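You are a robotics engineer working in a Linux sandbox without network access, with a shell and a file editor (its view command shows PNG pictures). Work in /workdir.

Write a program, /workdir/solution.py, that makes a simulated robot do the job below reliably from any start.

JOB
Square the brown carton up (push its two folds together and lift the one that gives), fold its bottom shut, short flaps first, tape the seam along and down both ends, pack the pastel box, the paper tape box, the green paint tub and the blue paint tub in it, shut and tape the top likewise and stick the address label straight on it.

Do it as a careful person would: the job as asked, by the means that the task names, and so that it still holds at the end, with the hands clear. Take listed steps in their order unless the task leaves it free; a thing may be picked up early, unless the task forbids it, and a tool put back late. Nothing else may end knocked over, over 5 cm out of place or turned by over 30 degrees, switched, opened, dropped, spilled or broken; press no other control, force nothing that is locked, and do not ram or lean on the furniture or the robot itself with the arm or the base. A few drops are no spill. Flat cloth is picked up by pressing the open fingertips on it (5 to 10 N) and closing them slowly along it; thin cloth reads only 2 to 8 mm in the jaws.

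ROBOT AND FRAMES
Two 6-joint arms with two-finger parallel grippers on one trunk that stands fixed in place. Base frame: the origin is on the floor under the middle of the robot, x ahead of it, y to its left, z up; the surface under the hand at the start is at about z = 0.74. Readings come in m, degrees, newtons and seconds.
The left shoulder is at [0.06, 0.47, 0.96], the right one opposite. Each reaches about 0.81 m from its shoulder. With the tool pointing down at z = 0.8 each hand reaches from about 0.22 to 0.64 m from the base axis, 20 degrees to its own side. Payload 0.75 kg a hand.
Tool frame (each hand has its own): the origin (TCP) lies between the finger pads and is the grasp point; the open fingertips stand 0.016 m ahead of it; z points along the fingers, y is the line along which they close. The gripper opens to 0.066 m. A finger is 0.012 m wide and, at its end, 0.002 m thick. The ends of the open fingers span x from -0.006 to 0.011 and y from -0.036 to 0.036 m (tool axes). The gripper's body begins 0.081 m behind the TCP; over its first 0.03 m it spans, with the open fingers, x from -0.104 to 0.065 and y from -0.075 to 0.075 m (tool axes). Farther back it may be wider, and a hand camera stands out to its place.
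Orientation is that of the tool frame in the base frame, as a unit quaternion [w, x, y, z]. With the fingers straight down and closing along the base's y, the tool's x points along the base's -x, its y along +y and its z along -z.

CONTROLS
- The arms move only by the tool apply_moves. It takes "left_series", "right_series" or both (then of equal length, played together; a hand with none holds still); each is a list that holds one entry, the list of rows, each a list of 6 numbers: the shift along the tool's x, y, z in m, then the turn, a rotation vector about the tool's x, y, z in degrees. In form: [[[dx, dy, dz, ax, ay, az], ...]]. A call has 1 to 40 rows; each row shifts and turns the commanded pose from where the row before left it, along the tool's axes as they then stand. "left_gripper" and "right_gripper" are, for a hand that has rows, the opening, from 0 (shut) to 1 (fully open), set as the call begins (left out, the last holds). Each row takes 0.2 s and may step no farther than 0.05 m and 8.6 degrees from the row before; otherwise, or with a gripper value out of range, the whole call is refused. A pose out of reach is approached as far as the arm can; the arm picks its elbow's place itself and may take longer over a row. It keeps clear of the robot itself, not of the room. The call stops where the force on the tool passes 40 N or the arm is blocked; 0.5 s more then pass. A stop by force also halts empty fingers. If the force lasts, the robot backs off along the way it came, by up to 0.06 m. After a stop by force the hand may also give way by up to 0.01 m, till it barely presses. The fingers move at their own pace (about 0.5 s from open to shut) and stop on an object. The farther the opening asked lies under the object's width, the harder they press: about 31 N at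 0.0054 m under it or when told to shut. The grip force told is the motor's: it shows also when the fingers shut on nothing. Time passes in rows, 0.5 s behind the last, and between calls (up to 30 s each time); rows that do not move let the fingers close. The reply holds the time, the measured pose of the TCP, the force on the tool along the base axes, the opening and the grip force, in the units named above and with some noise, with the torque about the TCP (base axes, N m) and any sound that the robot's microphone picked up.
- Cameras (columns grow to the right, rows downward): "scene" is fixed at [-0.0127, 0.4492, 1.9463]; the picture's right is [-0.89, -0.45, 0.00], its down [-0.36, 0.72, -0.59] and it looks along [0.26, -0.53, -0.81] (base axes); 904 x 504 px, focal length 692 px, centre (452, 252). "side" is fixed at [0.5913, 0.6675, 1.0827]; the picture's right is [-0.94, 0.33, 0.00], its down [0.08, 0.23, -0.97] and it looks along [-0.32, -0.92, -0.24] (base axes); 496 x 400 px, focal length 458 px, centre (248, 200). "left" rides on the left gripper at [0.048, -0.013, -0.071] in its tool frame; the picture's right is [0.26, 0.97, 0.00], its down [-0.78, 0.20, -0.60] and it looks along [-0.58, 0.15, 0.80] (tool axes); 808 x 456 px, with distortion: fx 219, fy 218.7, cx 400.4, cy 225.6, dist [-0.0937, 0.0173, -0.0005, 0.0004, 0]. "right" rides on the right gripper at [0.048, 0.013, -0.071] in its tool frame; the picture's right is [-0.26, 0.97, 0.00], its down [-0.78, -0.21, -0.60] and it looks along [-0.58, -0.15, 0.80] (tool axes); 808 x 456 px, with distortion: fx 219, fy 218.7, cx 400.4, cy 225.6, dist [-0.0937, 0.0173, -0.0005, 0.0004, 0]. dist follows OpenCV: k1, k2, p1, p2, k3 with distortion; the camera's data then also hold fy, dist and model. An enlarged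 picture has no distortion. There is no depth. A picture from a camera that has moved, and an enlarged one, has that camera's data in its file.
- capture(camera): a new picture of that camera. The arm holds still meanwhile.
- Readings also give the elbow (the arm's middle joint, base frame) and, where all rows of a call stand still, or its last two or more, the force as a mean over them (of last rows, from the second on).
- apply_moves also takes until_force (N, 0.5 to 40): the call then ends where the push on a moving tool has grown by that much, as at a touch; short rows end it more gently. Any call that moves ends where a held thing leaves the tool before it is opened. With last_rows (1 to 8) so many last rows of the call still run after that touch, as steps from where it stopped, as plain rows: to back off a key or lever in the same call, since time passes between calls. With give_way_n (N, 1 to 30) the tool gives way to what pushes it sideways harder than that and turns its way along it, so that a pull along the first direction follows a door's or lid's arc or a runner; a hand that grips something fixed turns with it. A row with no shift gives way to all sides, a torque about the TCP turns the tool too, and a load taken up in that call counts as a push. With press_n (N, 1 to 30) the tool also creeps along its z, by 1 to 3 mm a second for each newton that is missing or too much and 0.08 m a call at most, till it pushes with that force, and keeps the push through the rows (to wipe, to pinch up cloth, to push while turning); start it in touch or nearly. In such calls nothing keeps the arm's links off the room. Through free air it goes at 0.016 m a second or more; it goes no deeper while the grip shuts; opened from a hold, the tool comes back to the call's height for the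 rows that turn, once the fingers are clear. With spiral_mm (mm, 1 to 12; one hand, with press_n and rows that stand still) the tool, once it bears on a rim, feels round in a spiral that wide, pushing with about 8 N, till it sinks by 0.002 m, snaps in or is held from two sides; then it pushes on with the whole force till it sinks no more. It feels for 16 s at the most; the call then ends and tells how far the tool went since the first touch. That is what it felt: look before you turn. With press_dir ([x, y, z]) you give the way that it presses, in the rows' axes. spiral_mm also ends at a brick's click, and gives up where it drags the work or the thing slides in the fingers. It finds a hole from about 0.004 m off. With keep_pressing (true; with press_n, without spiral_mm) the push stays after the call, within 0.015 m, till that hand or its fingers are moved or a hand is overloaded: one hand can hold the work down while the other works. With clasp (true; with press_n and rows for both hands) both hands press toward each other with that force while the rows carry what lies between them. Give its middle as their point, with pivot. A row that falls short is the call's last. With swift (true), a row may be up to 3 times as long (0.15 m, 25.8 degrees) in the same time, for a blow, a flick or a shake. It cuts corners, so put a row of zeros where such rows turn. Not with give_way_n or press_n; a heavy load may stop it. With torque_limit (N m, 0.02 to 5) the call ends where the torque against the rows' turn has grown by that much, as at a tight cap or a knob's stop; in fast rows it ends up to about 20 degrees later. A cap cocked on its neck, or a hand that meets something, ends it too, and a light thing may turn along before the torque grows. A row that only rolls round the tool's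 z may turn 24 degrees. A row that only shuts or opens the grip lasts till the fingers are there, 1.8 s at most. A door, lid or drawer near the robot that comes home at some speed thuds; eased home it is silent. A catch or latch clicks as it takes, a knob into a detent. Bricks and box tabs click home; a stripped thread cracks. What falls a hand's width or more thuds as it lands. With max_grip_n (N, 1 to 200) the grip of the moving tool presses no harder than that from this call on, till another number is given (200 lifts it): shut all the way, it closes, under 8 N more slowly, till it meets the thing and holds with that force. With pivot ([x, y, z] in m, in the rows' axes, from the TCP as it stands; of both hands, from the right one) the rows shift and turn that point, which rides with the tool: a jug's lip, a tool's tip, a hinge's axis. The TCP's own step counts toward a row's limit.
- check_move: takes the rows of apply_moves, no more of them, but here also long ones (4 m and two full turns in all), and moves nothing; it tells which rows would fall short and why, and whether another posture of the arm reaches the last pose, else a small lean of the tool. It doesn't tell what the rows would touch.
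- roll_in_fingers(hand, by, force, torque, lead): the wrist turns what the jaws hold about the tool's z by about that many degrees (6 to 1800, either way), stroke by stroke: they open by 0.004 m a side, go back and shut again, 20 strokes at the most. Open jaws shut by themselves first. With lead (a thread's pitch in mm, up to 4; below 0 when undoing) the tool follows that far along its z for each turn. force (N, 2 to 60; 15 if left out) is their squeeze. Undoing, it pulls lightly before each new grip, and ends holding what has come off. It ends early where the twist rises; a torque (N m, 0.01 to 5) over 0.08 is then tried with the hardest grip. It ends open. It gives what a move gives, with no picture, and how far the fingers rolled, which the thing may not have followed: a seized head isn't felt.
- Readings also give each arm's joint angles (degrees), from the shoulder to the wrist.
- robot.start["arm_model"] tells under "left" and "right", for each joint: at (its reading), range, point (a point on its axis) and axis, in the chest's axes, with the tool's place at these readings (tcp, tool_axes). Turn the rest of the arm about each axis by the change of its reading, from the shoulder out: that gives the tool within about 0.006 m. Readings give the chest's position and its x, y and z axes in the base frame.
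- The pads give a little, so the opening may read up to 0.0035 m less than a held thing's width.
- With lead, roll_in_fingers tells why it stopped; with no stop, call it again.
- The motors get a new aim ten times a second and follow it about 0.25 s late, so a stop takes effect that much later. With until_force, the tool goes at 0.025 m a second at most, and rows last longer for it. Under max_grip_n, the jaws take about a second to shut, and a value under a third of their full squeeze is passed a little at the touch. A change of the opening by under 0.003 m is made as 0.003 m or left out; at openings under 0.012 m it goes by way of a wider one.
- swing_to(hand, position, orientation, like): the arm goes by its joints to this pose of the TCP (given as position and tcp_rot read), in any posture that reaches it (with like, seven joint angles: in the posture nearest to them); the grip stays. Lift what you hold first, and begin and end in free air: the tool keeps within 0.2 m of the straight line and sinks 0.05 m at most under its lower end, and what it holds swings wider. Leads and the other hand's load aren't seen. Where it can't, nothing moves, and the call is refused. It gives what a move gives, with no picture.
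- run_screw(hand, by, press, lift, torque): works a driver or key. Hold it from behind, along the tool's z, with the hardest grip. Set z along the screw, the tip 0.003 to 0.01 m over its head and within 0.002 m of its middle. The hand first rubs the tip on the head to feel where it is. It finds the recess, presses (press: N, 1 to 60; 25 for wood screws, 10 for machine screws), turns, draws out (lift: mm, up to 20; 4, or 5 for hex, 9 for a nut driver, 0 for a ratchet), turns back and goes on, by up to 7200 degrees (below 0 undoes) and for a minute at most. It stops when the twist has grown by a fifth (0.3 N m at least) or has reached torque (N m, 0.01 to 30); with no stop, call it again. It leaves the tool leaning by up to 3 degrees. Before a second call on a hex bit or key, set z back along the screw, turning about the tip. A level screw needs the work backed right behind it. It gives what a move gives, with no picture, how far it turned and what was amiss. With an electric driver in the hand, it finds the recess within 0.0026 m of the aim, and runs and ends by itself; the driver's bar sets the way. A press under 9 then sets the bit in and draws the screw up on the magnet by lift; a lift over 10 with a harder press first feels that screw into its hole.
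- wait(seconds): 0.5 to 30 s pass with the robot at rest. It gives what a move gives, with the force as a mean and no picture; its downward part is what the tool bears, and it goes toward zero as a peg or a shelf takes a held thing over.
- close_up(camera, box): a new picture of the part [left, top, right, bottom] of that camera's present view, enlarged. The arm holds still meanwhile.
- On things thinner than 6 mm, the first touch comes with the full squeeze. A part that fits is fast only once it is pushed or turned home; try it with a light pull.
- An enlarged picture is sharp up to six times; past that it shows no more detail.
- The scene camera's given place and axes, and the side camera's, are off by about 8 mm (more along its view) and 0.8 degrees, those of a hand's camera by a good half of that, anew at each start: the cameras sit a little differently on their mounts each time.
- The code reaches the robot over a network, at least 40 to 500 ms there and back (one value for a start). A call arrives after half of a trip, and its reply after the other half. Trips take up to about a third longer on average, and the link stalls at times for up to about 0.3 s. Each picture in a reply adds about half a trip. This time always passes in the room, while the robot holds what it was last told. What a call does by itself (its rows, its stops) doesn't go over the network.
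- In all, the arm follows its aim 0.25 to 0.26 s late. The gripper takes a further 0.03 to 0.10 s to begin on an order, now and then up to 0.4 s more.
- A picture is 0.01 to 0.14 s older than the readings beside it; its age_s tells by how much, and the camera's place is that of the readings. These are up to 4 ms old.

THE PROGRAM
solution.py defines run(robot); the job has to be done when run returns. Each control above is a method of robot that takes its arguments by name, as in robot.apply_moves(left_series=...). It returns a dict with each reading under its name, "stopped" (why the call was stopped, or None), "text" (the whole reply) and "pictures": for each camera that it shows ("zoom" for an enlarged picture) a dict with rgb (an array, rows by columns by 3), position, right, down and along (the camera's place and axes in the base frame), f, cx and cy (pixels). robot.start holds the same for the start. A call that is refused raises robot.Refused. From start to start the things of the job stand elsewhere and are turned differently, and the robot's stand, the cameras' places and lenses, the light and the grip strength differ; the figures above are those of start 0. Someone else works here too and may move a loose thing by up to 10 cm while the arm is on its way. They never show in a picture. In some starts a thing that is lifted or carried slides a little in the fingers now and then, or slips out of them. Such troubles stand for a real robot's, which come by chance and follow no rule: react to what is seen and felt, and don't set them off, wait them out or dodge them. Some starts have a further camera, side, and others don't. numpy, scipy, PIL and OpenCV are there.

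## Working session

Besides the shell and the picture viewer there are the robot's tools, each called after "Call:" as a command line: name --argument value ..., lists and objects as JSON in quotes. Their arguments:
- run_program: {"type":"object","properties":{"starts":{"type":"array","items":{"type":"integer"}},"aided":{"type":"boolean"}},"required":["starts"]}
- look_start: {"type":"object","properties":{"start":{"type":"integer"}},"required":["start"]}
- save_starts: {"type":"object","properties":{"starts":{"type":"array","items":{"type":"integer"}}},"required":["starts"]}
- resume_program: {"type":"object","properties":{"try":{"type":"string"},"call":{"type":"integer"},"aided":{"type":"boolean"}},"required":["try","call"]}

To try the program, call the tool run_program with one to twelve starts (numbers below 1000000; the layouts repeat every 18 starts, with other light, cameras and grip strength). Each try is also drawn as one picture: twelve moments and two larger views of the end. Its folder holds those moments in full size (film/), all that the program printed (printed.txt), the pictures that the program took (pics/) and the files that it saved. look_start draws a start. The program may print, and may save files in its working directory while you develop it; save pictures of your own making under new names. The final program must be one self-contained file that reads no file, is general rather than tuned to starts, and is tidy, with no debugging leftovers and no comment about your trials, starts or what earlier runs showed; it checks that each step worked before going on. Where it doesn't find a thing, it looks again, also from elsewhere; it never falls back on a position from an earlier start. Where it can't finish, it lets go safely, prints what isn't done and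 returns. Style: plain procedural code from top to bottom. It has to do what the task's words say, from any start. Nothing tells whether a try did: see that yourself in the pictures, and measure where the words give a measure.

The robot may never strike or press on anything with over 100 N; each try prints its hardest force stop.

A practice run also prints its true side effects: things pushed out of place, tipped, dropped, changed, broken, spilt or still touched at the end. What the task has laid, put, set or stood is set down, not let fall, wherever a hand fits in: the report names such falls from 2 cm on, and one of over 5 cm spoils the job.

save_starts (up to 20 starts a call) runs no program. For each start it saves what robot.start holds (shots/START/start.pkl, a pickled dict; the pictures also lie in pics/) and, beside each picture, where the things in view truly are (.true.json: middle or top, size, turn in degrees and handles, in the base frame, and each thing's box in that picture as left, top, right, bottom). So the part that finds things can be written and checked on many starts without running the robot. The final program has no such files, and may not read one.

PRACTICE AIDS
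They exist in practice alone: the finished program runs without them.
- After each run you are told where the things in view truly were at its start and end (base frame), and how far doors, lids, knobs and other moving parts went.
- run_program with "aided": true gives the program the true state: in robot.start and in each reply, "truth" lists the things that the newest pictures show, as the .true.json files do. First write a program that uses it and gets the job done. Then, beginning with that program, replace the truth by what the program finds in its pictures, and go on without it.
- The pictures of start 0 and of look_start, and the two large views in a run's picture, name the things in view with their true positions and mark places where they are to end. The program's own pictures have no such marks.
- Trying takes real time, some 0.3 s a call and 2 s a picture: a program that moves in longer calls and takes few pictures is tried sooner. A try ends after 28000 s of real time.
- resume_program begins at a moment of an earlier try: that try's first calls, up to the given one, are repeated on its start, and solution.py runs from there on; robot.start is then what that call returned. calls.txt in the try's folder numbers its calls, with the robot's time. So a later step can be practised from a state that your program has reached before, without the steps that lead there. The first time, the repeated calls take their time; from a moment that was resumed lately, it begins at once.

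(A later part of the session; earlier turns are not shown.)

View /workdir/pics/a.png

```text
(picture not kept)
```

```bash
cd /workdir; ls; ls dev src; wc -l src/*.py dev/*.py
```

```text
dev
pics
runs
shots
solution.py
src
start0
dev:
b.py
cal.py
cal2.pkl
cal2.py
cal3.py
cal4.py
cal5.py
calfit.py
camerr.py
dbg.py
e1.py
e10.py
e11.py
e12.py
e13.py
e14.py
e15.py
e16.py
e17.py
e18.py
e19.py
e2.py
e20.py
e21.py
e22.py
e23.py
e24.py
e25.py
e26.py
e27.py
e28.py
e3.py
e4.py
e5.py
e6.py
e7.py
e8.py
e9.py
f1.py
f2.py
kin.py
kin1.py
last.sh
lay.py
lib0.py
m.py
mk.py
plan1.py
plan2.py
tools.py
vis0.py

src:
a_motion.py
  291 src/a_motion.py
   11 dev/b.py
   32 dev/cal.py
   27 dev/cal2.py
   29 dev/cal3.py
   19 dev/cal4.py
   11 dev/cal5.py
   27 dev/calfit.py
   24 dev/camerr.py
   59 dev/dbg.py
   19 dev/e1.py
   14 dev/e10.py
   26 dev/e11.py
   34 dev/e12.py
   26 dev/e13.py
   25 dev/e14.py
   20 dev/e15.py
   15 dev/e16.py
   38 dev/e17.py
   23 dev/e18.py
   25 dev/e19.py
   29 dev/e2.py
   16 dev/e20.py
   20 dev/e21.py
   30 dev/e22.py
   23 dev/e23.py
   23 dev/e24.py
   16 dev/e25.py
   18 dev/e26.py
   20 dev/e27.py
   25 dev/e28.py
   24 dev/e3.py
   17 dev/e4.py
   27 dev/e5.py
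   34 dev/e6.py
   33 dev/e7.py
   18 dev/e8.py
   26 dev/e9.py
   39 dev/f1.py
   46 dev/f2.py
    3 dev/kin.py
    6 dev/kin1.py
   21 dev/lay.py
  264 dev/lib0.py
   21 dev/m.py
   11 dev/mk.py
   35 dev/plan1.py
   24 dev/plan2.py
   22 dev/tools.py
   57 dev/vis0.py
 1743 total
```

```bash
cd /workdir; cat src/a_motion.py
```

```text
import numpy as np
import cv2
from scipy.ndimage import map_coordinates
from scipy.optimize import least_squares
from scipy.spatial.transform import Rotation

HANDS = ('left', 'right')
X, Y, Z = np.eye(3)
TABLE = 0.74
OPEN = 0.066
TIP = np.array([0.002, 0.0, 0.016])
LIMITS = np.array([[-175, 175], [-104, 70], [2, 178], [-175, 175], [-105, 126], [-175, 175]], float)
GIVE = np.array([0.57, 0.22, 0.22, 0.9, 0.9, 0.0])
WRIST_TO_TOOL = np.array([[0, 0, 1], [0, 1, 0], [-1, 0, 0.0]])
S = {}


class Failed(Exception):
    """A step could not be done."""


# ---------------------------------------------------------------- geometry

def V(*a):
    return np.array(a, float)


def cs(deg):
    return np.cos(np.radians(deg)), np.sin(np.radians(deg))


def wrap(deg, period=360):
    return (deg + period / 2) % period - period / 2


def rot(axis, deg):
    c, s = cs(deg)
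    x, y, z = axis
    return c * np.eye(3) + s * np.array([[0, -z, y], [z, 0, -x], [-y, x, 0]]) + (1 - c) * np.outer(axis, axis)


def turn_of(R):
    return np.degrees(Rotation.from_matrix(R).as_rotvec())


def turned(vector):
    return Rotation.from_rotvec(np.radians(vector)).as_matrix()


def heading(d):
    return np.degrees(np.arctan2(d[1], d[0]))


def axes(yaw):
    c, s = cs(yaw)
    return V(c, s, 0), V(-s, c, 0)


def aim(yaw=0, pitch=0, roll=0):
    """Tool axes: the fingers rise by pitch from straight down toward yaw, then roll about themselves."""
    return rot(Z, yaw) @ rot(Y, -pitch) @ np.diag([-1.0, 1, -1]) @ rot(Z, roll)


def put(point, R, part=TIP):
    """The tool pose that brings a part of the hand (tool axes) to a point."""
    return point - R @ part, R


# -------------------------------------------------------------- kinematics

def shoulder(h):
    return V(0.06, 0.47 if h == 'left' else -0.47, 0.96)


def chain(h, q):
    """Elbow, wrist, TCP and tool axes at these joint angles."""
    s = -1 if h == 'left' else 1
    R = rot(Z, s * q[0]) @ rot(Y, q[1])
    elbow = shoulder(h) + R @ V(0.06, 0, 0.3)
    R = R @ rot(Y, q[2] - 90)
    wrist = elbow + 0.3 * R[:, 0]
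    R = R @ rot(X, s * q[3]) @ rot(Y, q[4]) @ rot(X, s * q[5])
    return elbow, wrist, wrist + 0.2 * R[:, 0], R @ WRIST_TO_TOOL


def fk(h, q):
    return chain(h, q)[2:]


def ik(h, p, R, bend=1):
    """Joint angles for a pose, the wrist bent down (1) or up (-1); None where the arm can't take it."""
    s = -1 if h == 'left' else 1
    w = p - 0.2 * R[:, 2] - shoulder(h)
    a, b, d = np.hypot(0.06, 0.3), 0.3, np.linalg.norm(w)
    if not 0.05 < d < a + b - 0.003:
        return None
    rise = np.degrees(np.arcsin(w[2] / d) + np.arccos((a * a + d * d - b * b) / (2 * a * d)))
    q2 = np.degrees(np.arctan2(0.3, 0.06)) - rise
    q3 = 270 - np.degrees(np.arccos((a * a + b * b - d * d) / (2 * a * b))) - rise - q2
    M = (rot(Z, heading(w)) @ rot(Y, q2 + q3 - 90)).T @ R @ WRIST_TO_TOOL.T
    q4 = np.degrees(np.arctan2(bend * M[1, 0], -bend * M[2, 0]))
    q6 = np.degrees(np.arctan2(bend * M[0, 1], bend * M[0, 2]))
    q = V(s * heading(w), q2, q3, s * q4, bend * np.degrees(np.arccos(np.clip(M[0, 0], -1, 1))), s * q6)
    read = q - S['offset', h]
    return q if (read > LIMITS[:, 0] + 1).all() and (read < LIMITS[:, 1] - 1).all() else None


def play(h, q):
    """Middle and half width of the band in which sag and friction let each joint rest off its command."""
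    elbow, wrist, tcp, R = chain(h, q)
    s = -1 if h == 'left' else 1
    out, side = axes(heading(wrist - shoulder(h)))
    parts = [(0.75, (elbow + wrist) / 2), (0.75, wrist + 0.085 * R[:, 2])]
    g3 = 9.81 * sum(m * (p - elbow) @ out for m, p in parts)
    g2 = 9.81 * sum(m * (p - shoulder(h)) @ out for m, p in parts + [(0.4, elbow)])
    forearm = (wrist - elbow) / 0.3
    hinges = [(s * Z, shoulder(h)), (side, shoulder(h)), (side, elbow), (s * forearm, wrist),
              (rot(forearm, s * q[3]) @ side, wrist), (s * R[:, 2], wrist)]
    force = -S['push', h] - 9.81 * S['load', h] * Z
    torque = np.array([axis @ np.cross(tcp - p, force) for axis, p in hinges])
    middle = V(0, 0.13 + 0.19 * g2, 0.175 * g3 - 0.07, 0, 0, 0) + GIVE * torque
    half = V(0.18, 0.58 + 0.08 * abs(g2 + torque[1]), 0.23 + 0.075 * abs(g3 + torque[2]), 0.2, 0.25, 0.2)
    return middle + S['trim', h], half


# ------------------------------------------------------------------ motion

def take(reply):
    """Keep the readings of a reply, with the joints' offsets put right."""
    for h in HANDS:
        if h + '_position' in reply:
            q = np.delete(np.array(reply[h + '_joint angles'], float), 2)
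            p, R = fk(h, q + S['offset', h])
            S['read', h] = q
            S['at', h] = p + reply[h + '_position'] - fk(h, q)[0], R
            S['gap', h] = reply[h + '_finger_gap']
            S['force', h] = np.array(reply.get(h + '_mean force', reply[h + '_wrist_force']))
    for line in reply.get('text', '').split('\n'):
        if line.startswith('heard:'):
            S['heard'] += line[6:].replace(',', ' ').split()
    return reply


def call(name, **args):
    return take(getattr(S['robot'], name)(**args))


def wait(seconds):
    while seconds > 0:
        call('wait', seconds=float(np.clip(seconds, 0.5, 30)))
        seconds -= 30


def joints(h):
    return S['read', h] + S['offset', h]


def goal(h):
    return fk(h, S['goal', h])


def swing_joints(h, q):
    """An absolute move by the joints; it also makes the controller's command known again."""
    order = q - S['offset', h] - play(h, q)[0]
    p, R = fk(h, order)
    x, y, z, w = Rotation.from_matrix(R).as_quat()
    reply = call('swing_to', hand=h, position=p.tolist(), orientation=[w, x, y, z], like=np.insert(order, 2, 0).tolist())
    S['goal', h], S['order', h] = q, order
    if reply['stopped']:
        S['goal', h], S['order', h] = joints(h), S['read', h]
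    return reply


def relax(*hands):
    """Command the hands to where they are."""
    for h in hands:
        swing_joints(h, joints(h))


def send(orders, grip={}, **options):
    """Play lists of commanded joint angles, equally long, for one hand or both."""
    poses = {h: [fk(h, q) for q in [S['order', h]] + o] for h, o in orders.items()}
    rows = {h: [] for h in orders}
    for k in range(len(next(iter(orders.values())))):
        steps = {h: (p[k], p[k + 1][0] - p[k][0], turn_of(p[k][1].T @ p[k + 1][1])) for h, p in poses.items()}
        n = int(max(max(np.linalg.norm(d) / 0.049, np.linalg.norm(t) / 8.5) for _, d, t in steps.values())) + 1
        for h, ((_, R), d, t) in steps.items():
            rows[h] += [np.r_[(R @ turned(t * i / n)).T @ d / n, t / n].tolist() for i in range(n)]
    count = len(next(iter(rows.values())))
    size = -(-count // -(-count // 40))
    for first in range(0, count, size):
        args = {h + '_series': [r[first:first + size]] for h, r in rows.items()}
        args.update({h + '_gripper': float(np.clip(g / OPEN, 0, 1)) for h, g in grip.items()})
        reply = call('apply_moves', **args, **options)
        if not reply['stopped'] and 'out of reach' in reply['text']:
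            reply['stopped'] = 'out of reach'
        if reply['stopped']:
            wait(0.5)
            relax(*(HANDS if 'now the measured one' in reply['text'] else orders))
            return reply['stopped']
    for h, o in orders.items():
        S['order', h] = o[-1]
    return None


def drive(paths, grip={}, hold=0, **options):
    """Follow lists of true joint angles, taking up the friction on the way and letting go of it at the end."""
    orders = {}
    for h, path in paths.items():
        last, side, orders[h] = S['goal', h], np.zeros(6), []
        for q in path:
            middle, half = play(h, q)
            side = np.where(np.abs(q - last) > 0.01, np.sign(q - last), side)
            orders[h].append(q - S['offset', h] - middle + side * half)
            last = q
        orders[h] += [orders[h][-1]] * 2 + [last - S['offset', h] - middle] * (1 + hold)
        S['goal', h] = last
    return send(orders, grip, **options)


def move(ways, step=0.03, turn=6, **options):
    """Take one hand or both along straight lines through poses (point, axes); None keeps either."""
    ways = {h: w if isinstance(w, list) else [w] for h, w in ways.items()}
    paths = {h: [] for h in ways}
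    now = {h: goal(h) for h in ways}
    for k in range(max(map(len, ways.values()))):
        legs = {}
        for h, way in ways.items():
            p, R = way[min(k, len(way) - 1)]
            p, R = now[h][0] if p is None else p, now[h][1] if R is None else R
            legs[h] = now[h], p - now[h][0], turn_of(now[h][1].T @ R)
            now[h] = p, R
        n = int(max(max(np.linalg.norm(d) / step, np.linalg.norm(t) / turn) for _, d, t in legs.values()) - 1e-6) + 1
        for h, ((p, R), d, t) in legs.items():
            for i in range(1, n + 1):
                q = ik(h, p + d * i / n, R @ turned(t * i / n), np.sign(S['goal', h][4]))
                if q is None or np.abs(q - (paths[h] or [S['goal', h]])[-1]).max() > 60:
                    raise Failed('the %s arm has no way to %s' % (h, np.round(p + d, 3)))
                paths[h].append(q)
    return drive(paths, **options)


def go(h, *way, grip=None, **options):
    return move({h: list(way) or [(None, None)]}, grip={} if grip is None else {h: grip}, **options)


def shift(h, d, **options):
    return go(h, (goal(h)[0] + d, None), **options)


def lag(h):
    """How far the hand is from where it was sent."""
    return S['at', h][0] - goal(h)[0]


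def settle(*hands, within=0.0015):
    """In free air, correct what the friction model has missed."""
    for _ in range(4):
        off = [h for h in hands if np.linalg.norm(lag(h)) > within]
        if not off:
            return
        paths = {h: [S['goal', h]] for h in off}
        for h in off:
            S['trim', h] = np.clip(S['trim', h] + 0.5 * (joints(h) - S['goal', h]), -1.5, 1.5)
            S['goal', h] = joints(h)
        drive(paths)


def swing(h, pose, bend=1, grip=None):
    """Go to a pose by the joints."""
    q, start = ik(h, *pose, bend), S['goal', h]
    if q is None:
        raise Failed('the %s arm cannot reach %s' % (h, np.round(pose[0], 3)))
    if q[4] * start[4] <= 0:
        stopped = swing_joints(h, q)['stopped']
        return stopped or (None if grip is None else go(h, grip=grip))
    line = [fk(h, start + (q - start) * t) for t in np.linspace(0, 1, 9)]
    far = sum(np.linalg.norm(b[0] - a[0]) for a, b in zip(line, line[1:]))
    n = int(max(far / 0.04, np.abs(q - start).max() / 7)) + 1
    return drive({h: [start + (q - start) * (i + 1) / n for i in range(n)]}, {} if grip is None else {h: grip})


def begin(robot):
    S.clear()
    S.update(robot=robot, heard=[])
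    for h in HANDS:
        S['offset', h], S['trim', h], S['mount', h] = np.zeros((3, 6))
        S['load', h], S['push', h] = 0.0, np.zeros(3)
    take(robot.start)
    for h in HANDS:
        S['goal', h] = S['order', h] = S['read', h]
```

```bash
cd /workdir; cat dev/dbg.py dev/mk.py dev/f1.py dev/f2.py
```

```text
# ---- development only
import pickle,base64,zlib,builtins,time
def log(*a):
    with open('log.txt','a') as f: f.write(' '.join(str(x) for x in a)+'\n')
def ints(v): return ','.join('%d'%round(x) for x in v)
_call=call; _begin=begin; _send=send
def call(name,**k):
    r=_call(name,**k); S['n']=S.get('n',0)+1; S['t']=r.get('time_s',S.get('t',0))
    if r.get('truth'):
        S['truth']={t['name']:t for t in r['truth']}
    ex=[l[:110] for l in r['text'].split('\n') if l.startswith('heard') or 'out of reach' in l or 'would meet' in l]
    if r.get('stopped') or ex: log('%4d >>'%S['n'],name,(r.get('stopped') or '')[:100],*ex)
    return r
def begin(robot):
    if RESUME:
        S.update(pickle.loads(zlib.decompress(base64.b64decode(RESUME)))); S['robot']=robot
        for h in HANDS: S.setdefault(('push',h),np.zeros(3))
        if ('order','left') in S: return
        old=dict(S); _begin(robot); S.update({k:old[k] for k in old if k in('n','truth','boxyaw') or k[0]=='cam'})
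        S['offset','left']=V(-1.2,-0.2,-0.2,2.6,1.8,-4.2); S['offset','right']=V(-0.9,0.5,-0.3,2.3,0.3,-3.0)
        wait(0.5); relax(*HANDS); return
    _begin(robot); S['n']=0
    S['truth']={t['name']:t for t in robot.start.get('truth',[])}
    for c in ('scene','side'):
        if c in robot.start['pictures']: S['cam',c]={k:v for k,v in robot.start['pictures'][c].items() if k!='rgb'}
def show(tag='',hs=HANDS):
    for h in ([hs] if isinstance(hs,str) else hs):
        log('%4d %s %s %s lag %s F %s g %.1f q %s'%(S['n'],tag,h[0],ints(S['at',h][0]*1000),ints(lag(h)*1000),ints(S['force',h]),S['gap',h]*1000,ints(joints(h))))
def mark(name):
    pickle.dump({k:v for k,v in S.items() if k!='robot'},open('ck_%s.pkl'%name,'wb')); log('MARK',name,S['n'],'t %d'%S.get('t',0))
def _project(pic,P):
    d=np.array(P)-pic['position']; return pic['f']*(d@pic['right'])/(d@pic['along'])+pic['cx'],pic['f']*(d@pic['down'])/(d@pic['along'])+pic['cy']
def peek(cam,P=None,size=0.3):
    if P is None: return call('capture',camera=cam)
    c=S['cam',cam]; u,v=_project(c,P); d=np.linalg.norm(np.array(P)-c['position']); s=c['f']*size/d/2
    H,W=int(c['cy']*2),int(c['cx']*2); sx=s*W/H
    return call('close_up',camera=cam,box=[int(max(0,u-sx)),int(max(0,v-s)),int(min(W,u+sx)),int(min(H,v+s))])
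def now(n): return S['truth'].get('brown carton '+n,{}).get('now')
def true_shear():
    for n in ('left wall','right wall'):
        if now(n) is not None: return now(n)
    return 180-now('back wall') if now('back wall') is not None else -1
def true_box():
    T=S['truth']; g=lambda n:V(*T['brown carton'+n]['centre']) if 'brown carton'+n in T else None
    yaw=T['brown carton']['yaw'] if 'brown carton' in T else S.get('boxyaw',0); S['boxyaw']=yaw
    l,r,f,b=g(' left wall'),g(' right wall'),g(''),g(' back wall')
    if l is not None and r is not None: return (l+r)/2,heading(r-l)
    if f is not None and b is not None: return (f+b)/2,yaw
    return None,yaw
def tell(tag=''):
    if not S.get('truth'): return
    c,yaw=true_box(); T=S['truth']; o=[]
    for e,m in (('bottom','B'),('top','T')):
        o.append(m+' '+' '.join('%s%s'%(s[0],'?' if now(s+' '+e+' flap') is None else '%d'%round(now(s+' '+e+' flap'))) for s in ('left','right','front','back')))
    log('       B',tag,'?' if c is None else ints(c*1000),'yaw %.0f'%yaw,'tilt',T.get('brown carton',{}).get('tilt'),'lw %.1f'%true_shear(),'|',' | '.join(o))
def tell_of(*keys):
    for n,t in S.get('truth',{}).items():
        if any(k in n for k in keys) and 'centre' in t: log('       T',n,ints(V(*t['centre'])*1000),'yaw',t.get('yaw'),'tilt',t.get('tilt'),t.get('foot_top_z'))
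#!/usr/bin/env python3
"""mk.py exp [run ck]: solution.py = src/*.py + dev/dbg.py + dev/exp.py"""
import sys,pickle,base64,zlib,glob
res=None
if len(sys.argv)>2:
    run=glob.glob('/workdir/runs/%s*'%(sys.argv[2] if '_' in sys.argv[2] else sys.argv[2].zfill(3)+'_'))[0]
    raw=open(run+'/ck_%s.pkl'%sys.argv[3],'rb').read(); res=base64.b64encode(zlib.compress(raw)).decode()
    print('resume try',run.split('/')[-1],'call',pickle.loads(raw)['n'])
src='RESUME=%r\n'%res+'\n\n'.join(open(f).read() for f in sorted(glob.glob('/workdir/src/*.py')))+open('/workdir/dev/dbg.py').read()+open('/workdir/dev/%s.py'%sys.argv[1]).read()
compile(src,'s','exec')
open('/workdir/solution.py','w').write(src)
ROLLER=V(0.1415,-0.051,0.0); GRIP=V(-0.055,-0.015,0.0)
def gun_R(dyaw,beta):
    d=axes(dyaw)[0]; c,s=cs(beta); x=-d*c-Z*s; y=-d*s+Z*c; return np.c_[x,y,np.cross(x,y)]
def tool_for(roller,G,gam=45): return roller+G@(GRIP-ROLLER), G@aim(0,gam,180)
def run(robot):
    begin(robot); show('start')
    c,yaw=true_box()
    def pinch(c,yaw,dz=0): return (c-0.072*axes(yaw)[1]+(0.09+dz)*Z,aim(yaw,0,180))
    go('right',pinch(c,yaw,0.05),grip=0.04); show('over','right'); settle('right'); show('settled','right')
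    go('right',pinch(c,yaw),step=0.015); show('down','right'); go('right',grip=0,hold=2); tell('pinched')
    c1=V(0.33,-0.10,c[2]); go('right',pinch(c1,-25),step=0.01,turn=3); show('turned','right'); tell()
    go('right',grip=0.04,hold=1); shift('right',0.08*Z); tell('free')
    c,yaw=true_box(); u,v=axes(yaw); LOW=V(0.010,0,0.016)
    R={1:aim(yaw-90,65),-1:aim(yaw+90,55)}; du={1:-0.025,-1:0.045}
    def tip(s,ph,r,dz=0):
        co,si=cs(ph); return put(c+du[s]*u+0.0505*Z+s*v*(0.0718-r*si+0.002*co)+(r*co+0.002*si+dz)*Z,R[s],LOW)
    shift('right',-0.1*v+0.03*Z,grip=0)
    swing('right',(tip(-1,-15,0.055)[0]-0.05*v+0.04*Z,R[-1])); swing('left',(tip(1,-15,0.055)[0]+0.05*v+0.06*Z,R[1]),grip=OPEN); show('swung')
    move(dict(left=tip(1,-15,0.055),right=tip(-1,-15,0.055))); show('near'); settle(*HANDS); show('settled')
    rad=lambda a:0.055-0.012*min(max(a,0),90)/90
    for L in ((0,15,30),(45,60),(75,90),(95,)):
        move(dict(left=[tip(1,a,rad(a)) for a in L],right=[tip(-1,a,rad(a)) for a in L]),step=0.008); tell('fold %d'%L[-1])
    show('folded'); wait(10); show('waited'); tell()
    go('left',tip(1,90,0.05,0.005),tip(1,90,0.097,0.005),tip(1,90,0.097,-0.005),step=0.006); tell('crossed'); show('crossed')
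    shift('right',0.06*Z,step=0.01); shift('right',-0.12*v+0.08*Z); tell('one hand'); peek('scene'); peek('left')
    mark('a')
    G=rot(Z,4); g=V(.437,-.494,.769); p,Rg=g+G@GRIP-0.002*Z,G@aim(0,10,180)
    swing('right',(p+0.2*Z,Rg),grip=0.05); go('right',(p-0.045*Rg[:,2],Rg)); show('pre','right'); settle('right'); go('right',(p,Rg),step=0.015); show('at','right')
    go('right',grip=0,hold=2); tell_of('gun')
    S['load','right']=0.3
    go('right',(p+0.2*Z,Rg),step=0.015); show('lifted','right'); tell_of('gun'); peek('scene'); peek('right')
    mark('b')
    for be in (120,90):
        P=c+0.15*u+0.1*Z
        if be==120: swing('right',tool_for(P-0.12*v,gun_R(yaw+180,100)))
        go('right',tool_for(P,gun_R(yaw+180,be))); show('be %d'%be,'right'); settle('right'); show('settled','right'); peek('side',P+0.1*Z,0.4); tell_of('gun')
        p,Rt=S['at','right']; t=S['truth'].get('blue tape gun')
        if t: log('centre in tool',ints(Rt.T@(V(*t['centre'])-p)*1000),'model',ints(aim(0,45,180).T@-GRIP*1000),'trim',S['trim','right'].round(2))
    tell(); mark('c')
ROLLER=V(0.1415,-0.051,0.0); GRIP=V(-0.060,-0.015,-0.006)
def gun_R(dyaw,beta):
    d=axes(dyaw)[0]; c,s=cs(beta); x=-d*c-Z*s; y=-d*s+Z*c; return np.c_[x,y,np.cross(x,y)]
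def tool_for(roller,G,gam=50): return roller+G@(GRIP-ROLLER), G@aim(0,gam,180)
def inhand():
    p,Rt=S['at','right']; t=S['truth'].get('blue tape gun')
    if t: log('       gun in tool',ints(Rt.T@(V(*t['centre'])-p)*1000),'tilt',t['tilt'],t['foot_top_z'])
def run(robot):
    begin(robot); S['load','right']=0.35
    shift('left',0.09*Z,step=0.01); tell('off')
    c,yaw=true_box(); u,v=axes(yaw); LOW=V(0.010,0,0.016); top=c+0.0523*Z
    RH=aim(yaw,40)
    swing('left',put(top-0.06*u+0.08*Z,RH,LOW)); settle('left')
    go('left',put(top-0.06*u,RH,LOW),step=0.008,hold=2); show('down','left'); tell()
    S['push','left']=-10*Z; go('left',hold=3); show('push','left'); log((joints('left')-S['goal','left']).round(2)); tell()
    c,yaw=true_box(); u,v=axes(yaw); top=c+0.0523*Z
    def at(pu,pz,be,pv=0): return tool_for(top+pu*u+pv*v+pz*Z,gun_R(yaw+180,be))
    def to(*W,**k):
        S['heard']=[]; go('right',*[at(*w) for w in W],step=0.005,turn=2,**k); show('to %d %d %d'%(W[-1][0]*1000,W[-1][1]*1000,W[-1][2]),'right')
    swing('right',at(0.13,0.05,100,-0.13)); go('right',at(0.135,0.03,105))
    to((0.13,-0.045,110)); settle('right'); inhand()
    mark('a')
    for pu in np.arange(0.108,0.075,-0.006):
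        to((pu,-0.045,110))
        if S['heard'] or S['gap','right']>0.0223: break
    inhand(); tell()
    to((pu,-0.025,110)); to((pu,-0.005,110)); peek('side',top+0.1*u,0.15)
    to((pu+0.004,0.004,108),(0.096,0.010,104)); peek('side',top+0.1*u,0.15)
    S['push','right']=-4*Z
    to((0.085,0.012,90)); to((0.04,0.012,82)); peek('side',top+0.08*u,0.15); peek('scene',top+0.05*u,0.25); tell(); inhand()
    mark('b')
    S['push','left']=0*Z; shift('left',0.04*Z,step=0.008); tell('holder off')
    RS=aim(yaw-90,50)
    go('left',(goal('left')[0]+0.1*v-0.02*u,None)); swing('left',put(top+0.09*v+0.04*Z,RS,LOW)); go('left',put(top+0.056*v+0.012*Z,RS,LOW)); settle('left')
    go('left',put(top+0.056*v,RS,LOW),step=0.005); S['push','left']=-10*Z; go('left',hold=3); show('side','left'); tell()
    to((0.0,0.012,76)); to((-0.05,0.012,66)); to((-0.095,0.012,50)); peek('side',top-0.08*u,0.15); inhand(); tell()
    mark('c')
    S['push','right']=3*(u-Z); to((-0.108,0.010,40),(-0.1156,0.0,30)); peek('side',top-0.1*u,0.15)
    S['push','right']=5*u; to((-0.1136,-0.03,25)); to((-0.1136,-0.07,25)); peek('side',top-0.1*u-0.03*Z,0.2); tell()
    mark('d')
    for be in (35,42,48,54,60):
        to((-0.1136,-0.07,be))
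        if 'snap' in S['heard']: break
    peek('side',top-0.1*u-0.03*Z,0.2); tell()
    S['push','right']=0*u; to((-0.15,-0.06,50)); peek('side',top-0.1*u-0.03*Z,0.2); peek('scene',c,0.3)
    mark('e')
```

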